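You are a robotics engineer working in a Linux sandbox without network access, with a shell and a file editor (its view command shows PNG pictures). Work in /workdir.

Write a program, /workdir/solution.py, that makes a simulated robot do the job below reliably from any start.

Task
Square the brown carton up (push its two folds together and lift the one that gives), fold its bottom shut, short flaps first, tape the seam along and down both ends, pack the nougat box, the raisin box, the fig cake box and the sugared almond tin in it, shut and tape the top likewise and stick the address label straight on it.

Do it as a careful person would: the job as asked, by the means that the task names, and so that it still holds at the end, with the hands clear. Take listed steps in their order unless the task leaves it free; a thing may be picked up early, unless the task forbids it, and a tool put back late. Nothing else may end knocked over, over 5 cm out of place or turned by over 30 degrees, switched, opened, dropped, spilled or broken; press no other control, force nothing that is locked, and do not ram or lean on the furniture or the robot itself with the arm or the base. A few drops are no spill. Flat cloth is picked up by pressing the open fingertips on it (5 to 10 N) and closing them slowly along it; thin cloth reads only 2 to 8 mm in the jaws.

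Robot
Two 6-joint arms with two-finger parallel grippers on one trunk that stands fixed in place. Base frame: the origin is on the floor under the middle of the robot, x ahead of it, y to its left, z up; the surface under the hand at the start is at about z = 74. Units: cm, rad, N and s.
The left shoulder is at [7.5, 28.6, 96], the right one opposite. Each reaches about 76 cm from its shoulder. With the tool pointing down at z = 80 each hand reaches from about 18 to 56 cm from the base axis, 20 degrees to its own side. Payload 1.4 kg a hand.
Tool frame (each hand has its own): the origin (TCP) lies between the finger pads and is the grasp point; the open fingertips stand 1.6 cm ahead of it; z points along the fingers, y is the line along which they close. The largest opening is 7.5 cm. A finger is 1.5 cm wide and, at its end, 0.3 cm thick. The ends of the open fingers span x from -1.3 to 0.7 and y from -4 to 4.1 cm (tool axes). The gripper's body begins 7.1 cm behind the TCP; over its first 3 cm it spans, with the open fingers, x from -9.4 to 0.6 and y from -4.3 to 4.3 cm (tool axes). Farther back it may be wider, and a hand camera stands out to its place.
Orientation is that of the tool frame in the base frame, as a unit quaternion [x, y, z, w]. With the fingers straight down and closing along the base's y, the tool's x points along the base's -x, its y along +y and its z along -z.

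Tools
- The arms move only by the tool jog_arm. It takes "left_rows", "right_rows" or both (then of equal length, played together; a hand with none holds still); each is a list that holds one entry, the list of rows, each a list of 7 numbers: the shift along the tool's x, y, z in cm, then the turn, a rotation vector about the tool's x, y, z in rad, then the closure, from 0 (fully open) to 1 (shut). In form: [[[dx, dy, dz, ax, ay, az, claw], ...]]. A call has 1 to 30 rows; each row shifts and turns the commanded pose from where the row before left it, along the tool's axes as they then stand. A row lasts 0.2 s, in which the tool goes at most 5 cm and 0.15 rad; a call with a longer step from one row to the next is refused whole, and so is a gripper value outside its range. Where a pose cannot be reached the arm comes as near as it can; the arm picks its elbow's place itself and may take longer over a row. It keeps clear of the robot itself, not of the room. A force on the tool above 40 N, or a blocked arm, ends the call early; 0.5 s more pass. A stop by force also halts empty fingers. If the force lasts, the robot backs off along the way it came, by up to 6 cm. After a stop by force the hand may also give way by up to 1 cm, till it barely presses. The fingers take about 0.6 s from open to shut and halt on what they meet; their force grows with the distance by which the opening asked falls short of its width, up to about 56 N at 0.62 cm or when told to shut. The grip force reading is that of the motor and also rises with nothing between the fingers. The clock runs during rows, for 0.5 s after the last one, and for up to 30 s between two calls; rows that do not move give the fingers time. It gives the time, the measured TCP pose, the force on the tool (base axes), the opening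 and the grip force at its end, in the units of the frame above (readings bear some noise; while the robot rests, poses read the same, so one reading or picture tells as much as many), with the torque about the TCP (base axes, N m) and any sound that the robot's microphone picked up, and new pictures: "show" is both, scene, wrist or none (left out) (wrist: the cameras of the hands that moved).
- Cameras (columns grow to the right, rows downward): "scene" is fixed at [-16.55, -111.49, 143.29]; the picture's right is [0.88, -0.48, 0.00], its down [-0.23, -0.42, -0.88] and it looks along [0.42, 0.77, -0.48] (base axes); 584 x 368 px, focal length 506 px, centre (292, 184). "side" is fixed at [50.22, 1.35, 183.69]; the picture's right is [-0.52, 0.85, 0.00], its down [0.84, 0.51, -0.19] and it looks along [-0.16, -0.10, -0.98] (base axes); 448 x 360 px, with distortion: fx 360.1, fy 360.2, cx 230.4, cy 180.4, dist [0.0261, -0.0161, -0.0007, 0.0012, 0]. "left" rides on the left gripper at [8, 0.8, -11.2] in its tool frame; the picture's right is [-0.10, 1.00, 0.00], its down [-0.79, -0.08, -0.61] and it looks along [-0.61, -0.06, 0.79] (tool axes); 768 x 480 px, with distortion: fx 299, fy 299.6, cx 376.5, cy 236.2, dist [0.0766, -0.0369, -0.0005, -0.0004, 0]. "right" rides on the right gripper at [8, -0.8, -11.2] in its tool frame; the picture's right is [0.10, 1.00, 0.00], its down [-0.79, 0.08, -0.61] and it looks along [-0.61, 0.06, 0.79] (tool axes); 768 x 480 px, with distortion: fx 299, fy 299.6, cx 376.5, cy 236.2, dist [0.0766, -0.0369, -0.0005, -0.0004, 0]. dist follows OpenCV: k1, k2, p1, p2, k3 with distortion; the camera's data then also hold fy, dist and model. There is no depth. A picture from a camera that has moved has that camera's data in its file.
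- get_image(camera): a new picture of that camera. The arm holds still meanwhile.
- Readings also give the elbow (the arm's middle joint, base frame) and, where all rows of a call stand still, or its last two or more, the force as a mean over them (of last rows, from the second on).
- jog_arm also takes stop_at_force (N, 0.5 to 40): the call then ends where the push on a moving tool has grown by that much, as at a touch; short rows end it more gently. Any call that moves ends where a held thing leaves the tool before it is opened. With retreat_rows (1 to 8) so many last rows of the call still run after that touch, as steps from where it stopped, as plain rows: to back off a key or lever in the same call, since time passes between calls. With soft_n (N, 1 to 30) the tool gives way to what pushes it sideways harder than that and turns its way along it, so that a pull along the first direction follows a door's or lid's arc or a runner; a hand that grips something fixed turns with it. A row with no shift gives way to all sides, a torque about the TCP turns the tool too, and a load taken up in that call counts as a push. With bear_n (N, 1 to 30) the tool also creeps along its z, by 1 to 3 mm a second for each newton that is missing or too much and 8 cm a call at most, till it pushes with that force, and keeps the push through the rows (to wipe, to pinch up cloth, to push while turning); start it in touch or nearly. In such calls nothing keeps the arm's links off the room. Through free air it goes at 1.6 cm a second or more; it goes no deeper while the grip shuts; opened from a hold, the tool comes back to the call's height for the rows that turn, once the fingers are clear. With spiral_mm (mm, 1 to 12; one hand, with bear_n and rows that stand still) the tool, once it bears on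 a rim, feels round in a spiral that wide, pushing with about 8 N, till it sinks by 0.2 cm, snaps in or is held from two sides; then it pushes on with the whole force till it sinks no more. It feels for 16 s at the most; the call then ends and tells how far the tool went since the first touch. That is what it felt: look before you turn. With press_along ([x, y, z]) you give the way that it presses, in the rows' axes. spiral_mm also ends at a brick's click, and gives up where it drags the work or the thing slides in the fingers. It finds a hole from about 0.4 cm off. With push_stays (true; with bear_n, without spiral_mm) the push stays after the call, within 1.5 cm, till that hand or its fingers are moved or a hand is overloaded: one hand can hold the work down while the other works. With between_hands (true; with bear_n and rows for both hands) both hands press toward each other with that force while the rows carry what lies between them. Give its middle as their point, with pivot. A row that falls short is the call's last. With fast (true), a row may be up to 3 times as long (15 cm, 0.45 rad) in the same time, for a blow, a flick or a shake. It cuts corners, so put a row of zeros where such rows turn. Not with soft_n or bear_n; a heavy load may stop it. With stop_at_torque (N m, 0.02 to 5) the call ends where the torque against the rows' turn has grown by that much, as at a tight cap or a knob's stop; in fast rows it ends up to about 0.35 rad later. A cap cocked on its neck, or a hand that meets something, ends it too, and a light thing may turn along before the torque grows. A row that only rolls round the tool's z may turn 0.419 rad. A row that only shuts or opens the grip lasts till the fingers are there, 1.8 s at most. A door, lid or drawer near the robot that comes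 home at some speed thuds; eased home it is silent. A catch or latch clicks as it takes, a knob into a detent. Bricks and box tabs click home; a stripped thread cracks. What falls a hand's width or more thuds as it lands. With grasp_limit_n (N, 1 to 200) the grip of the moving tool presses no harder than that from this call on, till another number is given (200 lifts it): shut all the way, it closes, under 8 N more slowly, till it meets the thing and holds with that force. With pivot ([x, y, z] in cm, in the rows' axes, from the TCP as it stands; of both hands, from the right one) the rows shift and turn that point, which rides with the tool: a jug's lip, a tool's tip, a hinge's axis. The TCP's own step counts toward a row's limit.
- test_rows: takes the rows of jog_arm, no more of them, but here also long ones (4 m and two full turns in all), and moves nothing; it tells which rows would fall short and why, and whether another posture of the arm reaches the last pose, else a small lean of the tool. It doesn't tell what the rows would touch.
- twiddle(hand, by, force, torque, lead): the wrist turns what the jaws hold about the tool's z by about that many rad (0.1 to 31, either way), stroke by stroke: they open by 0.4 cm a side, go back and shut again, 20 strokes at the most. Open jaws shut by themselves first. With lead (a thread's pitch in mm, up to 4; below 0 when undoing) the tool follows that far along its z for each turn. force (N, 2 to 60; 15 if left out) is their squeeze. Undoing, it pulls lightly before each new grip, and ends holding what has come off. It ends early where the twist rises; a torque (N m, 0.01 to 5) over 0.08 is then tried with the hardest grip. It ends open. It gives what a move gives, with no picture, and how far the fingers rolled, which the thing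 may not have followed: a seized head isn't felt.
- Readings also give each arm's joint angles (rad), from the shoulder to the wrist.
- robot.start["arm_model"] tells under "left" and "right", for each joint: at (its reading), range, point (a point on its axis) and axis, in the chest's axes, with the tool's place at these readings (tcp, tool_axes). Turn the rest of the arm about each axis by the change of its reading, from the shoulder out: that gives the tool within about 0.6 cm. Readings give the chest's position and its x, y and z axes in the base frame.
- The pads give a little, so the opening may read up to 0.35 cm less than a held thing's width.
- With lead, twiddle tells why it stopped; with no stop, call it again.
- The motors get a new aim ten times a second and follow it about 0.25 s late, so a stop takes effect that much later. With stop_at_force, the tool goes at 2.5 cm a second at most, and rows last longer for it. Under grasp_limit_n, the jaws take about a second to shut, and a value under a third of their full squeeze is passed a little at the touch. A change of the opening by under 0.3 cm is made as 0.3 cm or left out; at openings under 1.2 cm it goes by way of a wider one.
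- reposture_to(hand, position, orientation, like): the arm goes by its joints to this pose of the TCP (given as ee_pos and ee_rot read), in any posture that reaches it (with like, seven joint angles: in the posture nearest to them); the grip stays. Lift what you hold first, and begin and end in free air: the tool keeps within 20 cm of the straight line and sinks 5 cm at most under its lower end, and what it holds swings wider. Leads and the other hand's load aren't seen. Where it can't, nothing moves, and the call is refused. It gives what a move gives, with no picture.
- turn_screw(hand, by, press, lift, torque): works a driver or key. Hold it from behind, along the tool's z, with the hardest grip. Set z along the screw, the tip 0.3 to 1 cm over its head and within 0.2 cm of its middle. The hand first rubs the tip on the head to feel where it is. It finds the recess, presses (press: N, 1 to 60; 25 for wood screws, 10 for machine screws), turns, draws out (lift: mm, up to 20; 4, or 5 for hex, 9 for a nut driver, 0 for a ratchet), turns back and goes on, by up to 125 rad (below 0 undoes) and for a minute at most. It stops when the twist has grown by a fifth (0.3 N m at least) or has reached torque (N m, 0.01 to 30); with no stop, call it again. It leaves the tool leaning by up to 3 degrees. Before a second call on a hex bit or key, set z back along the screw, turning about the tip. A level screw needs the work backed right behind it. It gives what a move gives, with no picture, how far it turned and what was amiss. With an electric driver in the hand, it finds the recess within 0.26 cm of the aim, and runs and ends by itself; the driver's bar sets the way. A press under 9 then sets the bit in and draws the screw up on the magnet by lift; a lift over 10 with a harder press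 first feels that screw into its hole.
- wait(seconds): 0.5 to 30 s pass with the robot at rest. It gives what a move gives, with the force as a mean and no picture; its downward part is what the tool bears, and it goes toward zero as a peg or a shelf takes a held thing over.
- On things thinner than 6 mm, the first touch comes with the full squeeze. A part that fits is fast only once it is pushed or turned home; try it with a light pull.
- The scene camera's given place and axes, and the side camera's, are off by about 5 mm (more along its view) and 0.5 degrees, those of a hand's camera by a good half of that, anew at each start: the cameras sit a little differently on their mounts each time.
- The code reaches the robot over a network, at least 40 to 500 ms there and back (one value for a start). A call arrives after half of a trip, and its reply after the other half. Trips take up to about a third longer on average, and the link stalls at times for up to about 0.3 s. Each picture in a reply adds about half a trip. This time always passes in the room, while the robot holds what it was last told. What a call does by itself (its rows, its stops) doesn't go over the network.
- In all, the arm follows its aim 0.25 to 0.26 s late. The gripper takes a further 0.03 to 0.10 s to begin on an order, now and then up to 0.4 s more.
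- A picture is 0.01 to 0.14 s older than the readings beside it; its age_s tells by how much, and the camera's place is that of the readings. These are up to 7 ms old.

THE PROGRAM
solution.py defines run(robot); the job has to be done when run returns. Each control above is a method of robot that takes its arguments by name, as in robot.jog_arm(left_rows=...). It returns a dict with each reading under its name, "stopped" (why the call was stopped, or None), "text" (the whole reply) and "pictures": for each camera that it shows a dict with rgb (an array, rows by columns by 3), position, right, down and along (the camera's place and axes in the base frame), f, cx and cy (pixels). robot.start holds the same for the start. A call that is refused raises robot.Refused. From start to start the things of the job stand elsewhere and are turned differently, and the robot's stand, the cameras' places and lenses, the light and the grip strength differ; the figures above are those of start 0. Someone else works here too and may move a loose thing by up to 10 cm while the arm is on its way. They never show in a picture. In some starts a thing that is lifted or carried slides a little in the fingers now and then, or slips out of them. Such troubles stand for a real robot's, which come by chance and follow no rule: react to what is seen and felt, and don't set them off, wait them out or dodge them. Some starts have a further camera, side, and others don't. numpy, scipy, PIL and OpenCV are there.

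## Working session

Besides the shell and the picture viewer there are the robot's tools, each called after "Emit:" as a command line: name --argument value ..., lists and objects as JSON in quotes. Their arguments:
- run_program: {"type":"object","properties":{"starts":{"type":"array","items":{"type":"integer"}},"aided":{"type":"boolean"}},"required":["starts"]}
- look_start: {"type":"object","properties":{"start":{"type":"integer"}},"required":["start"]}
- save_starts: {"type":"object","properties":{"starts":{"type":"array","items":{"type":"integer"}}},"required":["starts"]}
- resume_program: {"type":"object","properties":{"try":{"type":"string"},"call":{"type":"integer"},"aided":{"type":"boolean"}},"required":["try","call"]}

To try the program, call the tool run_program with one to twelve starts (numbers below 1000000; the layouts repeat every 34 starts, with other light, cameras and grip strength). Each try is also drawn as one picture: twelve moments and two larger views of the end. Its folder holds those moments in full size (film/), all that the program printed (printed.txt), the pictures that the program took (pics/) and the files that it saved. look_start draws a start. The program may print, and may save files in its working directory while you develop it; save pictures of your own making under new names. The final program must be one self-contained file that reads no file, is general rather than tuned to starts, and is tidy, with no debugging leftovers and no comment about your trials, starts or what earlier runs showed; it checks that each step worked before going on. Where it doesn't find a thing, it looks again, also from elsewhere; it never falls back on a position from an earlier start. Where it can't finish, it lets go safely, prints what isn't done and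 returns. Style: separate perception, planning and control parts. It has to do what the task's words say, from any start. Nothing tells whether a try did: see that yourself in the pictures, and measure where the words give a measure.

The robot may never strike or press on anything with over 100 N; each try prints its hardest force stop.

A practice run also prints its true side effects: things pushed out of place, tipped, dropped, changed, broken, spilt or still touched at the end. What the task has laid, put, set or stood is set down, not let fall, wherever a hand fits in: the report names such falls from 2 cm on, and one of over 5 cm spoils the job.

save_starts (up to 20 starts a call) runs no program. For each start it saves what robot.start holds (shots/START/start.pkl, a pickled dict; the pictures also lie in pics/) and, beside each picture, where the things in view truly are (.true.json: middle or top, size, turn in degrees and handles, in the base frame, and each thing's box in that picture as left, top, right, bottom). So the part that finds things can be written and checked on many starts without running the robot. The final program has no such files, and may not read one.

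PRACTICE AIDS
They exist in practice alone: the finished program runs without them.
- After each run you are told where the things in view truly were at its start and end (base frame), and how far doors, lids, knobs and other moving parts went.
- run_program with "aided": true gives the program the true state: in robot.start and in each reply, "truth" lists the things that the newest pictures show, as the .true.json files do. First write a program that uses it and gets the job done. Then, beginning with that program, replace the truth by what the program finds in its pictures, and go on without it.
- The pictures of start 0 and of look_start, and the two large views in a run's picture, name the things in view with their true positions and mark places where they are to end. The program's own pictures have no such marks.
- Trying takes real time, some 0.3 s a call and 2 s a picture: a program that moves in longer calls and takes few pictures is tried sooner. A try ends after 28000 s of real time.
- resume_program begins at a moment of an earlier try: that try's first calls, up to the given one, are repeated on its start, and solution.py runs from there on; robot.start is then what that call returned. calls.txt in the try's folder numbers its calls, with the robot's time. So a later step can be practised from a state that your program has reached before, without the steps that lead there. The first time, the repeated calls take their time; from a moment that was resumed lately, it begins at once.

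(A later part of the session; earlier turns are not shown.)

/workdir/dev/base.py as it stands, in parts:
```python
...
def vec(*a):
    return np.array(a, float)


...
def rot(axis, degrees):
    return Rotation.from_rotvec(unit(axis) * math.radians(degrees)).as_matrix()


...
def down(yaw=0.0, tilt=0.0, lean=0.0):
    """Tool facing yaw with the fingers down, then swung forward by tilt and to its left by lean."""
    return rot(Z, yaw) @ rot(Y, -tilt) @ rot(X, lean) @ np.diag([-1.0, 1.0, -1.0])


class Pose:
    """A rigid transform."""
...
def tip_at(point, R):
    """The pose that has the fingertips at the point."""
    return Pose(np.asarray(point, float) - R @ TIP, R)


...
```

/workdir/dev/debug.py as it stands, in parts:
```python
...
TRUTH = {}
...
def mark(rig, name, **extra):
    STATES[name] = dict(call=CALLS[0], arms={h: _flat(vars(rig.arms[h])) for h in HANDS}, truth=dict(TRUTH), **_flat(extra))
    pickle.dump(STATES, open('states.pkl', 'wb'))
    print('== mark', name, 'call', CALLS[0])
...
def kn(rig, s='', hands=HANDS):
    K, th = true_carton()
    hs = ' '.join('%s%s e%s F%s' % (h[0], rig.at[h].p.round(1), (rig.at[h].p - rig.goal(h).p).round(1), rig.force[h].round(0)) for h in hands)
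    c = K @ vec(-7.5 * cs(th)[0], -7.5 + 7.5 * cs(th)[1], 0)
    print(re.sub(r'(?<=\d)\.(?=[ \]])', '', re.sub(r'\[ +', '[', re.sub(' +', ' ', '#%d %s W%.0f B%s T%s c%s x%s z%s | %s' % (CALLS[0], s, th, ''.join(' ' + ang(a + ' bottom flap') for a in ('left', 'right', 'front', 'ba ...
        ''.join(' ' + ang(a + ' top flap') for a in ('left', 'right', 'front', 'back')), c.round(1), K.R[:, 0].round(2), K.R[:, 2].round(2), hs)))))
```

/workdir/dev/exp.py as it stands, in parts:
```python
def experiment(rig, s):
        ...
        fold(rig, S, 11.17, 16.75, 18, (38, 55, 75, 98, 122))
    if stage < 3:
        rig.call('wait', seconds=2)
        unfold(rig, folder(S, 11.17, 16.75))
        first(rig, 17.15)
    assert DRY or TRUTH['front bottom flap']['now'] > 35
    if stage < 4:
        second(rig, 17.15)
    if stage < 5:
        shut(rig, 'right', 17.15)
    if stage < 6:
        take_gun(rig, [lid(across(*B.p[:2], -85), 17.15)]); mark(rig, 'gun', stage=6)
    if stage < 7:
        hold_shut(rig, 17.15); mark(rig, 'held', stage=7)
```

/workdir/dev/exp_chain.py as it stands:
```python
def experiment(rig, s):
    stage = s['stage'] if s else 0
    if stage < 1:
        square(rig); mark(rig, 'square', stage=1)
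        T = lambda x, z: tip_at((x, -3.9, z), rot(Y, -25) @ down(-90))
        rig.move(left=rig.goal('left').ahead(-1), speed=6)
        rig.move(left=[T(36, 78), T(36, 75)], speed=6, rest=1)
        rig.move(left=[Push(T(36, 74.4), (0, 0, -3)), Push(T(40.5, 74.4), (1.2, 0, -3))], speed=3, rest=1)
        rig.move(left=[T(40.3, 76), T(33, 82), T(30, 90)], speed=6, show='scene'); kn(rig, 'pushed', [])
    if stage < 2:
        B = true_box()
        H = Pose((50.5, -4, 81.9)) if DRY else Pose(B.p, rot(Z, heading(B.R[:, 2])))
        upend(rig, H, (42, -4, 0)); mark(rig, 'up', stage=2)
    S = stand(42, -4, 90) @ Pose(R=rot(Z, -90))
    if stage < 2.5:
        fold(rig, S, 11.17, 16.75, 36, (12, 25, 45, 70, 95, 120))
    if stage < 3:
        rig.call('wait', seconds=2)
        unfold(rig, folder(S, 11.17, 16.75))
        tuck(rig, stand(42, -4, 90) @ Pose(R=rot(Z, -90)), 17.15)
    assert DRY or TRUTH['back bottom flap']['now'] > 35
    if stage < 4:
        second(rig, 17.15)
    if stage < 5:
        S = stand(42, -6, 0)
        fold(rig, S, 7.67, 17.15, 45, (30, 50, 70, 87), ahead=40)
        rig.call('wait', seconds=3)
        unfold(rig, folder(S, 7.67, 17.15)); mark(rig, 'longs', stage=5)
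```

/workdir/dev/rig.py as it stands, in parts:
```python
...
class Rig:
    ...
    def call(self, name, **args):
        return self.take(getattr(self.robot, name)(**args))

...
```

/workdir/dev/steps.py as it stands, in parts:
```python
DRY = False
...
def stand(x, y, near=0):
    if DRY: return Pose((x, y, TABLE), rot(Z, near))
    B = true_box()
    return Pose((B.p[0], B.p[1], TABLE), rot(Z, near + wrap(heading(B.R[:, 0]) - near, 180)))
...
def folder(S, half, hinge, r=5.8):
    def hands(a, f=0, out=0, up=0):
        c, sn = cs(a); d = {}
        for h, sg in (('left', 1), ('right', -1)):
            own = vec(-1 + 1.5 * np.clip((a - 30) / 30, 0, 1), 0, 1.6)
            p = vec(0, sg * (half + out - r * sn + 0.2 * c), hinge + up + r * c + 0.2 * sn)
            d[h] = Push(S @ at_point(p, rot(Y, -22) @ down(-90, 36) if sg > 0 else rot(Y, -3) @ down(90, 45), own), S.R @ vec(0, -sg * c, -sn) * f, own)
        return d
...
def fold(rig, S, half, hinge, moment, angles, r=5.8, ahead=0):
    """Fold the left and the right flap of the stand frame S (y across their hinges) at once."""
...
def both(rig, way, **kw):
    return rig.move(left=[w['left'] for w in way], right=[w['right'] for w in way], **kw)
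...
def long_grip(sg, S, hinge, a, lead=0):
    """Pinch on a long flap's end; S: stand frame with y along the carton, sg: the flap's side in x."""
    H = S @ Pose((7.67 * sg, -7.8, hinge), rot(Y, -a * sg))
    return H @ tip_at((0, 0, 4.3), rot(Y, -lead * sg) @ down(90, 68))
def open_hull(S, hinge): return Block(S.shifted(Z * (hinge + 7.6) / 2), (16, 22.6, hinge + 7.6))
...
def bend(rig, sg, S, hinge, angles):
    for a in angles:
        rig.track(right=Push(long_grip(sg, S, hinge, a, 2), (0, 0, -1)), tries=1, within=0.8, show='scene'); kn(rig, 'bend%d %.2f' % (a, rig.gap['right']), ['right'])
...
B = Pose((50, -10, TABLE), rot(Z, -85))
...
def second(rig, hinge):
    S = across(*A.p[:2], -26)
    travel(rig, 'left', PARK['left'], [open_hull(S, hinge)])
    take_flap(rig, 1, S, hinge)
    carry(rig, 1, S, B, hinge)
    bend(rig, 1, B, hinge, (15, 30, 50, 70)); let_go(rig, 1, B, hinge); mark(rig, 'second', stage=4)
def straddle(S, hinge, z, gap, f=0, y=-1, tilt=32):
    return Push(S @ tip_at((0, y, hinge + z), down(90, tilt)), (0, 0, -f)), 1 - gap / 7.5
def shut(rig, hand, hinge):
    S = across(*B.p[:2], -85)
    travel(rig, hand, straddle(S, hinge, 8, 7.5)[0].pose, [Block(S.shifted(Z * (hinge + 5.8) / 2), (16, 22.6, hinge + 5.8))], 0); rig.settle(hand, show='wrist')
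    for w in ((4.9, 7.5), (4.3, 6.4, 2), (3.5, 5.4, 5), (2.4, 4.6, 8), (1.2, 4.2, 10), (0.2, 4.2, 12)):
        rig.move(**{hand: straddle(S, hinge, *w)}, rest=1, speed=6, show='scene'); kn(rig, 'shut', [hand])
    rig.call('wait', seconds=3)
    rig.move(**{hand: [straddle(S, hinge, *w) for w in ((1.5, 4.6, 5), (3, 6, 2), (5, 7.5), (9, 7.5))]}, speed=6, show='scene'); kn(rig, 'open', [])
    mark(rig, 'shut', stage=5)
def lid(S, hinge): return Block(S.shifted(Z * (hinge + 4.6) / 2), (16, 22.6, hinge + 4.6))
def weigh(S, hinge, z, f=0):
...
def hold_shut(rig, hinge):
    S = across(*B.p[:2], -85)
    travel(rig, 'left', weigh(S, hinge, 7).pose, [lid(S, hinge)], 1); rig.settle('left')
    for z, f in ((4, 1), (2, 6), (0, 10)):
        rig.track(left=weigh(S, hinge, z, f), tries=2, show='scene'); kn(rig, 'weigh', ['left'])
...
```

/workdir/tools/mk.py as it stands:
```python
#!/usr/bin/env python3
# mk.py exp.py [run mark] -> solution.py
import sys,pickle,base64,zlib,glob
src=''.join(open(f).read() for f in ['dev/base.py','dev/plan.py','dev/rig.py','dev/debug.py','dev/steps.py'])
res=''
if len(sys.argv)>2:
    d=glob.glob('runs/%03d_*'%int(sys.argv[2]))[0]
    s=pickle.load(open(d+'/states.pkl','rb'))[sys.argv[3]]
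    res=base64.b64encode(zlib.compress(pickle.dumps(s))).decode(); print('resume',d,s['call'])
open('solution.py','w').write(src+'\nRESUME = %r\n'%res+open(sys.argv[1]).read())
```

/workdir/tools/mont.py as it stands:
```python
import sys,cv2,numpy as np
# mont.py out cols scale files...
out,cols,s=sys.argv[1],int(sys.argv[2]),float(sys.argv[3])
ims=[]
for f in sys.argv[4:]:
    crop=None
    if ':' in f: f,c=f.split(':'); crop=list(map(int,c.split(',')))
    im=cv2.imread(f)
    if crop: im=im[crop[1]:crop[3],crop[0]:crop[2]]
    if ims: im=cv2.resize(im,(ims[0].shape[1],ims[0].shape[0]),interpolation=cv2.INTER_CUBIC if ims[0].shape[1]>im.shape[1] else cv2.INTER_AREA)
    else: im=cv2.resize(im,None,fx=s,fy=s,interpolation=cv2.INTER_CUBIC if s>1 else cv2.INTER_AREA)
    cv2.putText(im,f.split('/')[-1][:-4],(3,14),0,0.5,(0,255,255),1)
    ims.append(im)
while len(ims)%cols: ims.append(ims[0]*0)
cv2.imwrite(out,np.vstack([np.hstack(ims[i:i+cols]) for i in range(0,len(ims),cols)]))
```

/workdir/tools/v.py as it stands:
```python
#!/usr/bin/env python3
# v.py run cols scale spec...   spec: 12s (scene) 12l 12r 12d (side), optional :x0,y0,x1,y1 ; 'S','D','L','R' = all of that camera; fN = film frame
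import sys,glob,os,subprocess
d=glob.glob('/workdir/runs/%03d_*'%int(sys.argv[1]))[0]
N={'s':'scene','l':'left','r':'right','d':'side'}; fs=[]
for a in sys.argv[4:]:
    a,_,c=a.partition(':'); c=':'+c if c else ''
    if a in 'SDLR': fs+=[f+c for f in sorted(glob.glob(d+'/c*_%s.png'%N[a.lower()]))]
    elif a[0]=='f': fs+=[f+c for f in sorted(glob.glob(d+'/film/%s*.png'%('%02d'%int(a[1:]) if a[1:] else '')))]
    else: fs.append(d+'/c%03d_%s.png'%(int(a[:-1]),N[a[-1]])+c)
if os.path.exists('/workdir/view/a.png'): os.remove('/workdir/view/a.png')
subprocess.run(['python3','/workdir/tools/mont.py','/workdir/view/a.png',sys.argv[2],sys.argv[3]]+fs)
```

```bash
cd /workdir; python3 - <<'E'
s=open('/workdir/dev/steps.py').read()
s=s.replace("""    H = S @ Pose((7.67 * sg, -7.8, hinge), rot(Y, -a * sg))
    return H @ tip_at((0, 0, 4.3), rot(Y, -lead * sg) @ down(90, 68))""","""    H = S @ Pose((7.67 * sg, -8.9 if sg > 0 else -7.8, hinge), rot(Y, -a * sg))
    return H @ tip_at((0, 0, 4.3), rot(Y, -lead * sg) @ down(90, 75 if sg > 0 else 68))""")
s=s.replace("bend(rig, 1, B, hinge, (15, 30, 50, 70))","bend(rig, 1, B, hinge, (25, 50, 70))")
open('/workdir/dev/steps.py','w').write(s)
s=open('/workdir/dev/exp.py').read()
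s=s.replace("    if stage < 5:","    assert DRY or TRUTH['back bottom flap']['now'] > 35\n    if stage < 5:")
open('/workdir/dev/exp.py','w').write(s)
E
python3 tools/mk.py dev/exp.py 67 tucked; python3 tools/dry.py | grep -v ==
```

```text
resume runs/067_start42 142
dry time 69 s, calls 171
```

Emit:
resume_program --try "067_start42" --call 142 --aided true

```text
start 42: the program ran to its end; ended at 371 s after 24 calls; force stops 0; side effects: pc carton back bottom is still touched; picture: runs/068_start42/film.png
truly, at the start (base frame, cm): brown carton middle [44.7, -4.5, 74.2], turned -90.0 degrees; nougat box middle [39.6, 37.1, 75.2], turned -98.0 degrees; brown carton inside top [40.5, -4.5, 81.8], turned -90.0 degrees; raisin box middle [32.9, 23.4, 75.8], turned 22.0 degrees; fig cake box middle [29.1, 12.1, 75.5], turned 95.0 degrees; sugared almond tin middle [50.3, 34.2, 76.9], turned -42.0 degrees; address label middle [55.2, 23.0, 81.5], turned -90.0 degrees; brown carton front bottom flap middle [36.1, -4.5, 74.2], turned to 0.0 degrees (shut 90.0, open 0.0); brown carton left bottom flap middle [36.5, -1.0, 74.8], turned to 0.0 degrees (shut 90.0, open 0.0); brown carton back bottom flap middle [36.1, -19.5, 75.1], turned to 0.0 degrees (shut 90.0, open 0.0); brown carton left wall middle [44.7, -1.0, 74.8], turned to 2.0 degrees (shut 90.0, open 0.0); brown carton right bottom flap middle [36.5, -23.0, 74.4], turned to -0.0 degrees (shut 90.0, open 0.0); brown carton back wall middle [44.7, -19.5, 75.1], turned to 178.0 degrees (shut 90.0, open 0.0); brown carton right wall middle [44.7, -23.0, 74.4], turned to 2.0 degrees (shut 90.0, open 0.0); label feeder middle [57.8, 23.0, 77.7], turned -90.0 degrees; brown carton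 left top flap middle [52.9, -1.0, 74.8], turned to 0.0 degrees (shut 90.0, open 0.0)
truly, at the end (base frame, cm): brown carton middle [49.5, 0.7, 86.4], turned -176.0 degrees; nougat box middle [39.6, 37.1, 75.2], turned -98.0 degrees; brown carton inside top [50.0, -6.9, 90.6], turned -176.0 degrees; raisin box middle [32.9, 23.4, 75.8], turned 22.0 degrees; fig cake box middle [29.1, 12.1, 75.5], turned 95.0 degrees; sugared almond tin middle [50.3, 34.2, 76.9], turned -42.0 degrees; address label middle [55.2, 23.0, 81.5], turned -90.0 degrees; brown carton back bottom flap middle [50.1, -12.1, 94.1], turned to 40.0 degrees (shut 90.0, open 0.0); brown carton right bottom flap middle [42.5, -7.5, 91.0], turned to 86.8 degrees (shut 90.0, open 0.0); brown carton back wall middle [50.3, -14.6, 86.4], turned to 90.8 degrees (shut 90.0, open 0.0); brown carton front bottom flap middle [49.6, -1.4, 94.3], turned to 35.1 degrees (shut 90.0, open 0.0); brown carton left bottom flap middle [57.2, -6.4, 91.1], turned to 86.3 degrees (shut 90.0, open 0.0); brown carton right wall middle [38.7, -7.7, 86.4], turned to 89.2 degrees (shut 90.0, open 0.0); brown carton back top flap middle [50.3, -14.6, 77.8], turned to -0.6 degrees (shut 90.0, open 0.0); brown carton left wall middle [61.0, -6.2, 86.4], turned to 89.2 degrees (shut 90.0, open 0.0); brown carton right top flap middle [38.7, -7.7, 78.2], turned to -0.0 degrees (shut 90.0, open 0.0)
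truly, parts that move: brown carton front bottom flap turns from 90 (shut) to 0 (open) degrees: 0 at the start, -4.2 to 72.3 on the way, 35.1 at the end; brown carton left bottom flap turns from 90 (shut) to 0 (open) degrees: 0 at the start, -0.5 to 138.1 on the way, 86.3 at the end; brown carton back bottom flap turns from 90 (shut) to 0 (open) degrees: 0 at the start, -1.5 to 72.4 on the way, 40 at the end; brown carton left wall turns from 90 (shut) to 0 (open) degrees: 2 at the start, 2 to 90 on the way, 89.2 at the end; brown carton right bottom flap turns from 90 (shut) to 0 (open) degrees: -0 at the start, -2.5 to 133.7 on the way, 86.8 at the end; brown carton back wall turns from 90 (shut) to 0 (open) degrees: 178 at the start, 89.9 to 178 on the way, 90.8 at the end; brown carton right wall turns from 90 (shut) to 0 (open) degrees: 2 at the start, 2 to 90.1 on the way, 89.2 at the end; brown carton left top flap turns from 90 (shut) to 0 (open) degrees: 0 at the start, 0 to 0 on the way, 0 at the end
#147 pinch 0.26 W88 B 88 83 40 1 T 0~ -0 1~ 1 c[43.8 -4.7 86.4] x[0.5 0.86 -0 ] z[0 -0 -1] | r[44.7 -17.3 95.6] e[0.1 0 0 ] F[2 -1 -0]
#150 carried W88 B 88 83 40 3 T 0~ -0 1~ 1 c[50.4 -10.1 86.4] x[1 0.09 0 ] z[0 -0 -1] | r[40.2 -18.3 95.7] e[0.1 0.1 0.1] F[-1 0 3]
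#151 bend25 0.26 W89 B 86 84 34 24 T 0~ -0 1~ 2 c[50.5 -9.8 86.8] x[0.99 0.1 0.02] z[0.03 -0.02 -1 ] | r[40.2 -16.4 95.5] e[0.2 0.2 0.3] F[-0 -1 2]
#152 bend50 0.26 W90 B 87 87 34 50 T 0~ -0 0 2 c[50.4 -10 86.8] x[0.99 0.1 0.03] z[0.03 -0.01 -1 ] | r[40 -15.6 94.2] e[0.1 -0.4 0.1] F[-0 -1 3]
#153 bend70 0.26 W89 B 88 89 34 72 T 0~ -0 2 2 c[50.4 -9.9 86.6] x[1 0.09 0.02] z[0.02 0 -1 ] | r[39.7 -14.9 92.8] e[-0.1 -0.5 0.1] F[-0 -2 4]
#157 let go W89 B 87 87 34 40 T 0~ -0 2 1 c[50.1 -9.3 86.4] x[0.99 0.1 -0 ] z[-0 0 -1] | 
== mark second call 157
#161 shut W89 B 87 87 35 40 T 0~ -0 2~ 1 c[50 -8.4 86.4] x[1 0.09 -0 ] z[-0 -0.01 -1 ] | r[48.1 -9.3 97.5] e[0.1 0.1 0.2] F[2 1 0]
#162 shut W89 B 87 87 35 43 T 0~ -0 2~ 1 c[50 -8.2 86.4] x[1 0.08 -0 ] z[-0 -0 -1] | r[47.7 -9.5 96.6] e[-0.3 -0 -0.1] F[2 1 2]
#163 shut W89 B 86 88 35 49 T 0~ -0 2~ 0 c[49.9 -7.6 86.4] x[1 0.07 -0 ] z[-0 -0 -1] | r[47.2 -10 95.2] e[-0.8 -0.5 -0.7] F[1 -0 3]
#164 shut W89 B 86 88 35 50 T 0~ -0 2~ -1 c[49.8 -6.9 86.4] x[1 0.07 -0 ] z[-0 -0 -1] | r[46.9 -10.5 94.1] e[-1.1 -1.1 -0.7] F[1 -1 8]
!! #165 stopped in row 2 (right hand): the held thing left the tool; the commanded pose is now the measured one
#166 abort W89 B 86 87 35 40 T 0~ -0 2~ -1 c[49.8 -7 86.4] x[1 0.07 -0 ] z[-0 -0 -1] | l[29.7 22 103.8] e[-0.3 0 -0.2] F[-1 -0 0] r[47.2 -11.2 94.3] e[-0.9 -1.8 -0.5] F[1 0 1]
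```

```bash
cd /workdir
python3 - <<'E'
s=open('/workdir/dev/steps.py').read()
a=s.index("def straddle("); b=s.index("def lid(")
s=s[:a]+s[b:]
s=s.replace("p = vec(0, sg * (half + out","p = vec(0 if half > 10 else -2, sg * (half + out")
s=s.replace("rot(Y, -22) @ down(-90, 36) if sg > 0 else rot(Y, -3) @ down(90, 45), own)","(rot(Y, -22) @ down(-90, 36) if sg > 0 else rot(Y, -3) @ down(90, 45)) if half > 10 else rot(Y, -20) @ down(-90 * sg, 36), own)")
open('/workdir/dev/steps.py','w').write(s)
s=open('/workdir/dev/exp.py').read()
s=s.replace("shut(rig, 'right', 17.15)","""S = stand(*B.p[:2], 5)
        fold(rig, S, 7.67, 17.15, 28, (45, 60, 75, 90)); rig.call('wait', seconds=3)
        hands = folder(S, 7.67, 17.15)
        both(rig, [hands(70), hands(45, 0, 0, 1), hands(30, 0, 3, 2)], speed=8, show='scene'); kn(rig, 'free', []); mark(rig, 'longs', stage=5)""")
open('/workdir/dev/exp.py','w').write(s)
E
python3 tools/mk.py dev/exp.py 68 second; python3 tools/dry.py | grep -v ==
```

```text
resume runs/068_start42 157
DRY #163 track:498 fold:742 apart 0.9
DRY #164 track:498 fold:742 apart 1.1
DRY #165 track:498 fold:742 apart 1.5
DRY #167 both:805 experiment:939 apart 1.5
travel left margin 0.29 [-0.63  0.66  1.26  0.65 -0.69  1.76] room [ 1.16 -0.01] [21.7 24.4 36.6 -0.  37.2 30.8 24.2 36.1 24.2 20.  23.3]
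dry time 54 s, calls 176
```

```bash
cd /workdir; sed -i 's/if half > 10 else rot(Y, -20) @ down(-90 \* sg, 36)/if half > 10 else rot(Y, -20) @ down(-90 * sg, 47)/; s/weigh(S, hinge, 7).pose/weigh(S, hinge, 8).pose/' dev/steps.py; python3 tools/mk.py dev/exp.py 68 second; python3 tools/dry.py | grep -v ==
```

```text
resume runs/068_start42 157
dry time 54 s, calls 176
```

Emit:
resume_program --try "068_start42" --call 157 --aided true

```text
start 42: the program ran to its end; ended at 352 s after 0 calls; force stops 0; side effects: none; picture: runs/069_start42/film.png
truly, at the start (base frame, cm): brown carton middle [44.7, -4.5, 74.2], turned -90.0 degrees; nougat box middle [39.6, 37.1, 75.2], turned -98.0 degrees; brown carton inside top [40.5, -4.5, 81.8], turned -90.0 degrees; raisin box middle [32.9, 23.4, 75.8], turned 22.0 degrees; fig cake box middle [29.1, 12.1, 75.5], turned 95.0 degrees; sugared almond tin middle [50.3, 34.2, 76.9], turned -42.0 degrees; address label middle [55.2, 23.0, 81.5], turned -90.0 degrees; brown carton front bottom flap middle [36.1, -4.5, 74.2], turned to 0.0 degrees (shut 90.0, open 0.0); brown carton left bottom flap middle [36.5, -1.0, 74.8], turned to 0.0 degrees (shut 90.0, open 0.0); brown carton back bottom flap middle [36.1, -19.5, 75.1], turned to 0.0 degrees (shut 90.0, open 0.0); brown carton left wall middle [44.7, -1.0, 74.8], turned to 2.0 degrees (shut 90.0, open 0.0); brown carton right bottom flap middle [36.5, -23.0, 74.4], turned to -0.0 degrees (shut 90.0, open 0.0); brown carton back wall middle [44.7, -19.5, 75.1], turned to 178.0 degrees (shut 90.0, open 0.0); brown carton right wall middle [44.7, -23.0, 74.4], turned to 2.0 degrees (shut 90.0, open 0.0); label feeder middle [57.8, 23.0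, 77.7], turned -90.0 degrees; brown carton left top flap middle [52.9, -1.0, 74.8], turned to 0.0 degrees (shut 90.0, open 0.0)
truly, at the end (base frame, cm): brown carton middle [49.5, -1.6, 86.4], turned -174.0 degrees; nougat box middle [39.6, 37.1, 75.2], turned -98.0 degrees; brown carton inside top [50.3, -9.2, 90.6], turned -174.0 degrees; raisin box middle [32.9, 23.4, 75.8], turned 22.0 degrees; fig cake box middle [29.1, 12.1, 75.5], turned 95.0 degrees; sugared almond tin middle [50.3, 34.2, 76.9], turned -42.0 degrees; address label middle [55.2, 23.0, 81.5], turned -90.0 degrees; brown carton right bottom flap middle [42.8, -10.1, 91.0], turned to 87.2 degrees (shut 90.0, open 0.0); brown carton right wall middle [39.0, -10.4, 86.4], turned to 88.8 degrees (shut 90.0, open 0.0); brown carton back bottom flap middle [50.5, -14.5, 94.1], turned to 40.0 degrees (shut 90.0, open 0.0); brown carton right top flap middle [39.0, -10.4, 78.2], turned to -0.0 degrees (shut 90.0, open 0.0); brown carton back wall middle [50.8, -16.9, 86.4], turned to 91.2 degrees (shut 90.0, open 0.0); brown carton front bottom flap middle [49.7, -3.7, 94.4], turned to 33.5 degrees (shut 90.0, open 0.0); brown carton back top flap middle [50.8, -16.9, 77.8], turned to 0.7 degrees (shut 90.0, open 0.0); brown carton left bottom flap middle [57.5, -8.4, 91.0], turned to 86.7 degrees (shut 90.0, open 0.0); brown carton front top flap middle [49.5, -1.7, 77.8], turned to 1.5 degrees (shut 90.0, open 0.0)
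truly, parts that move: brown carton front bottom flap turns from 90 (shut) to 0 (open) degrees: 0 at the start, 0 to 39.8 on the way, 33.5 at the end; brown carton left bottom flap turns from 90 (shut) to 0 (open) degrees: 0 at the start, 0 to 88.3 on the way, 86.7 at the end; brown carton back bottom flap turns from 90 (shut) to 0 (open) degrees: 0 at the start, -1.5 to 72.4 on the way, 40 at the end; brown carton left wall turns from 90 (shut) to 0 (open) degrees: 2 at the start, 2 to 89.4 on the way, 89.4 at the end; brown carton right bottom flap turns from 90 (shut) to 0 (open) degrees: -0 at the start, -0 to 88.8 on the way, 87.2 at the end; brown carton back wall turns from 90 (shut) to 0 (open) degrees: 178 at the start, 90.3 to 178 on the way, 91.2 at the end; brown carton right wall turns from 90 (shut) to 0 (open) degrees: 2 at the start, 2 to 89.7 on the way, 88.8 at the end; brown carton left top flap turns from 90 (shut) to 0 (open) degrees: 0 at the start, 0 to 0 on the way, 0 at the end
Traceback (most recent call last):
  File "solution.py", line 610, in run
    experiment(rig, restore(rig))
    ~~~~~~~~~~^^^^^^^^^^^^^^^^^^^
  File "solution.py", line 931, in experiment
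    assert DRY or TRUTH['front bottom flap']['now'] > 35
           ^^^^^^^^^^^^^^^^^^^^^^^^^^^^^^^^^^^^^^^^^^^^^
AssertionError
```

```bash
cd /workdir; sed -i '/assert DRY or TRUTH/d' dev/exp.py; ls runs/031_start8/*.png runs/032*/*.png | xargs -n1 basename | tr '\n' ' '; python3 tools/v.py 31 2 1 3r 9l
```

```text
c002_right.png c004_right.png c005_right.png c005_scene.png c006_right.png c006_scene.png c007_left.png c007_right.png c007_scene.png c013_left.png c015_left.png c018_left.png c021_left.png c022_scene.png c023_left.png film.png c012_left.png c015_left.png c019_left.png c022_left.png c026_left.png c029_left.png film.png [ WARN:0@0.007] global loadsave.cpp:275 findDecoder imread_('/workdir/runs/031_start8/c003_right.png'): can't open/read file: check file path/integrity
Traceback (most recent call last):
  File "/workdir/tools/mont.py", line 11, in <module>
    else: im=cv2.resize(im,None,fx=s,fy=s,interpolation=cv2.INTER_CUBIC if s>1 else cv2.INTER_AREA)
             ~~~~~~~~~~^^^^^^^^^^^^^^^^^^^^^^^^^^^^^^^^^^^^^^^^^^^^^^^^^^^^^^^^^^^^^^^^^^^^^^^^^^^^
cv2.error: OpenCV(4.12.0) /io/opencv/modules/imgproc/src/resize.cpp:4208: error: (-215:Assertion failed) !ssize.empty() in function 'resize'
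```

```bash
cd /workdir; ls; ls dev tools; wc -l dev/*.py
```

```text
dev
pics
runs
shots
solution.py
start0
tools
view
dev:
base.py
debug.py
exp.py
exp2.py
exp_chain.py
exp_square.py
plan.py
rig.py
steps.py

tools:
common.py
dry.py
env.py
fitarms.py
fitarms2.py
fitbody.py
lg.py
maps.py
mk.py
mont.py
ov0.py
tapesearch.py
up.py
v.py
  208 dev/base.py
  115 dev/debug.py
   34 dev/exp.py
   26 dev/exp2.py
   28 dev/exp_chain.py
   54 dev/exp_square.py
  158 dev/plan.py
  179 dev/rig.py
  245 dev/steps.py
 1047 total
```

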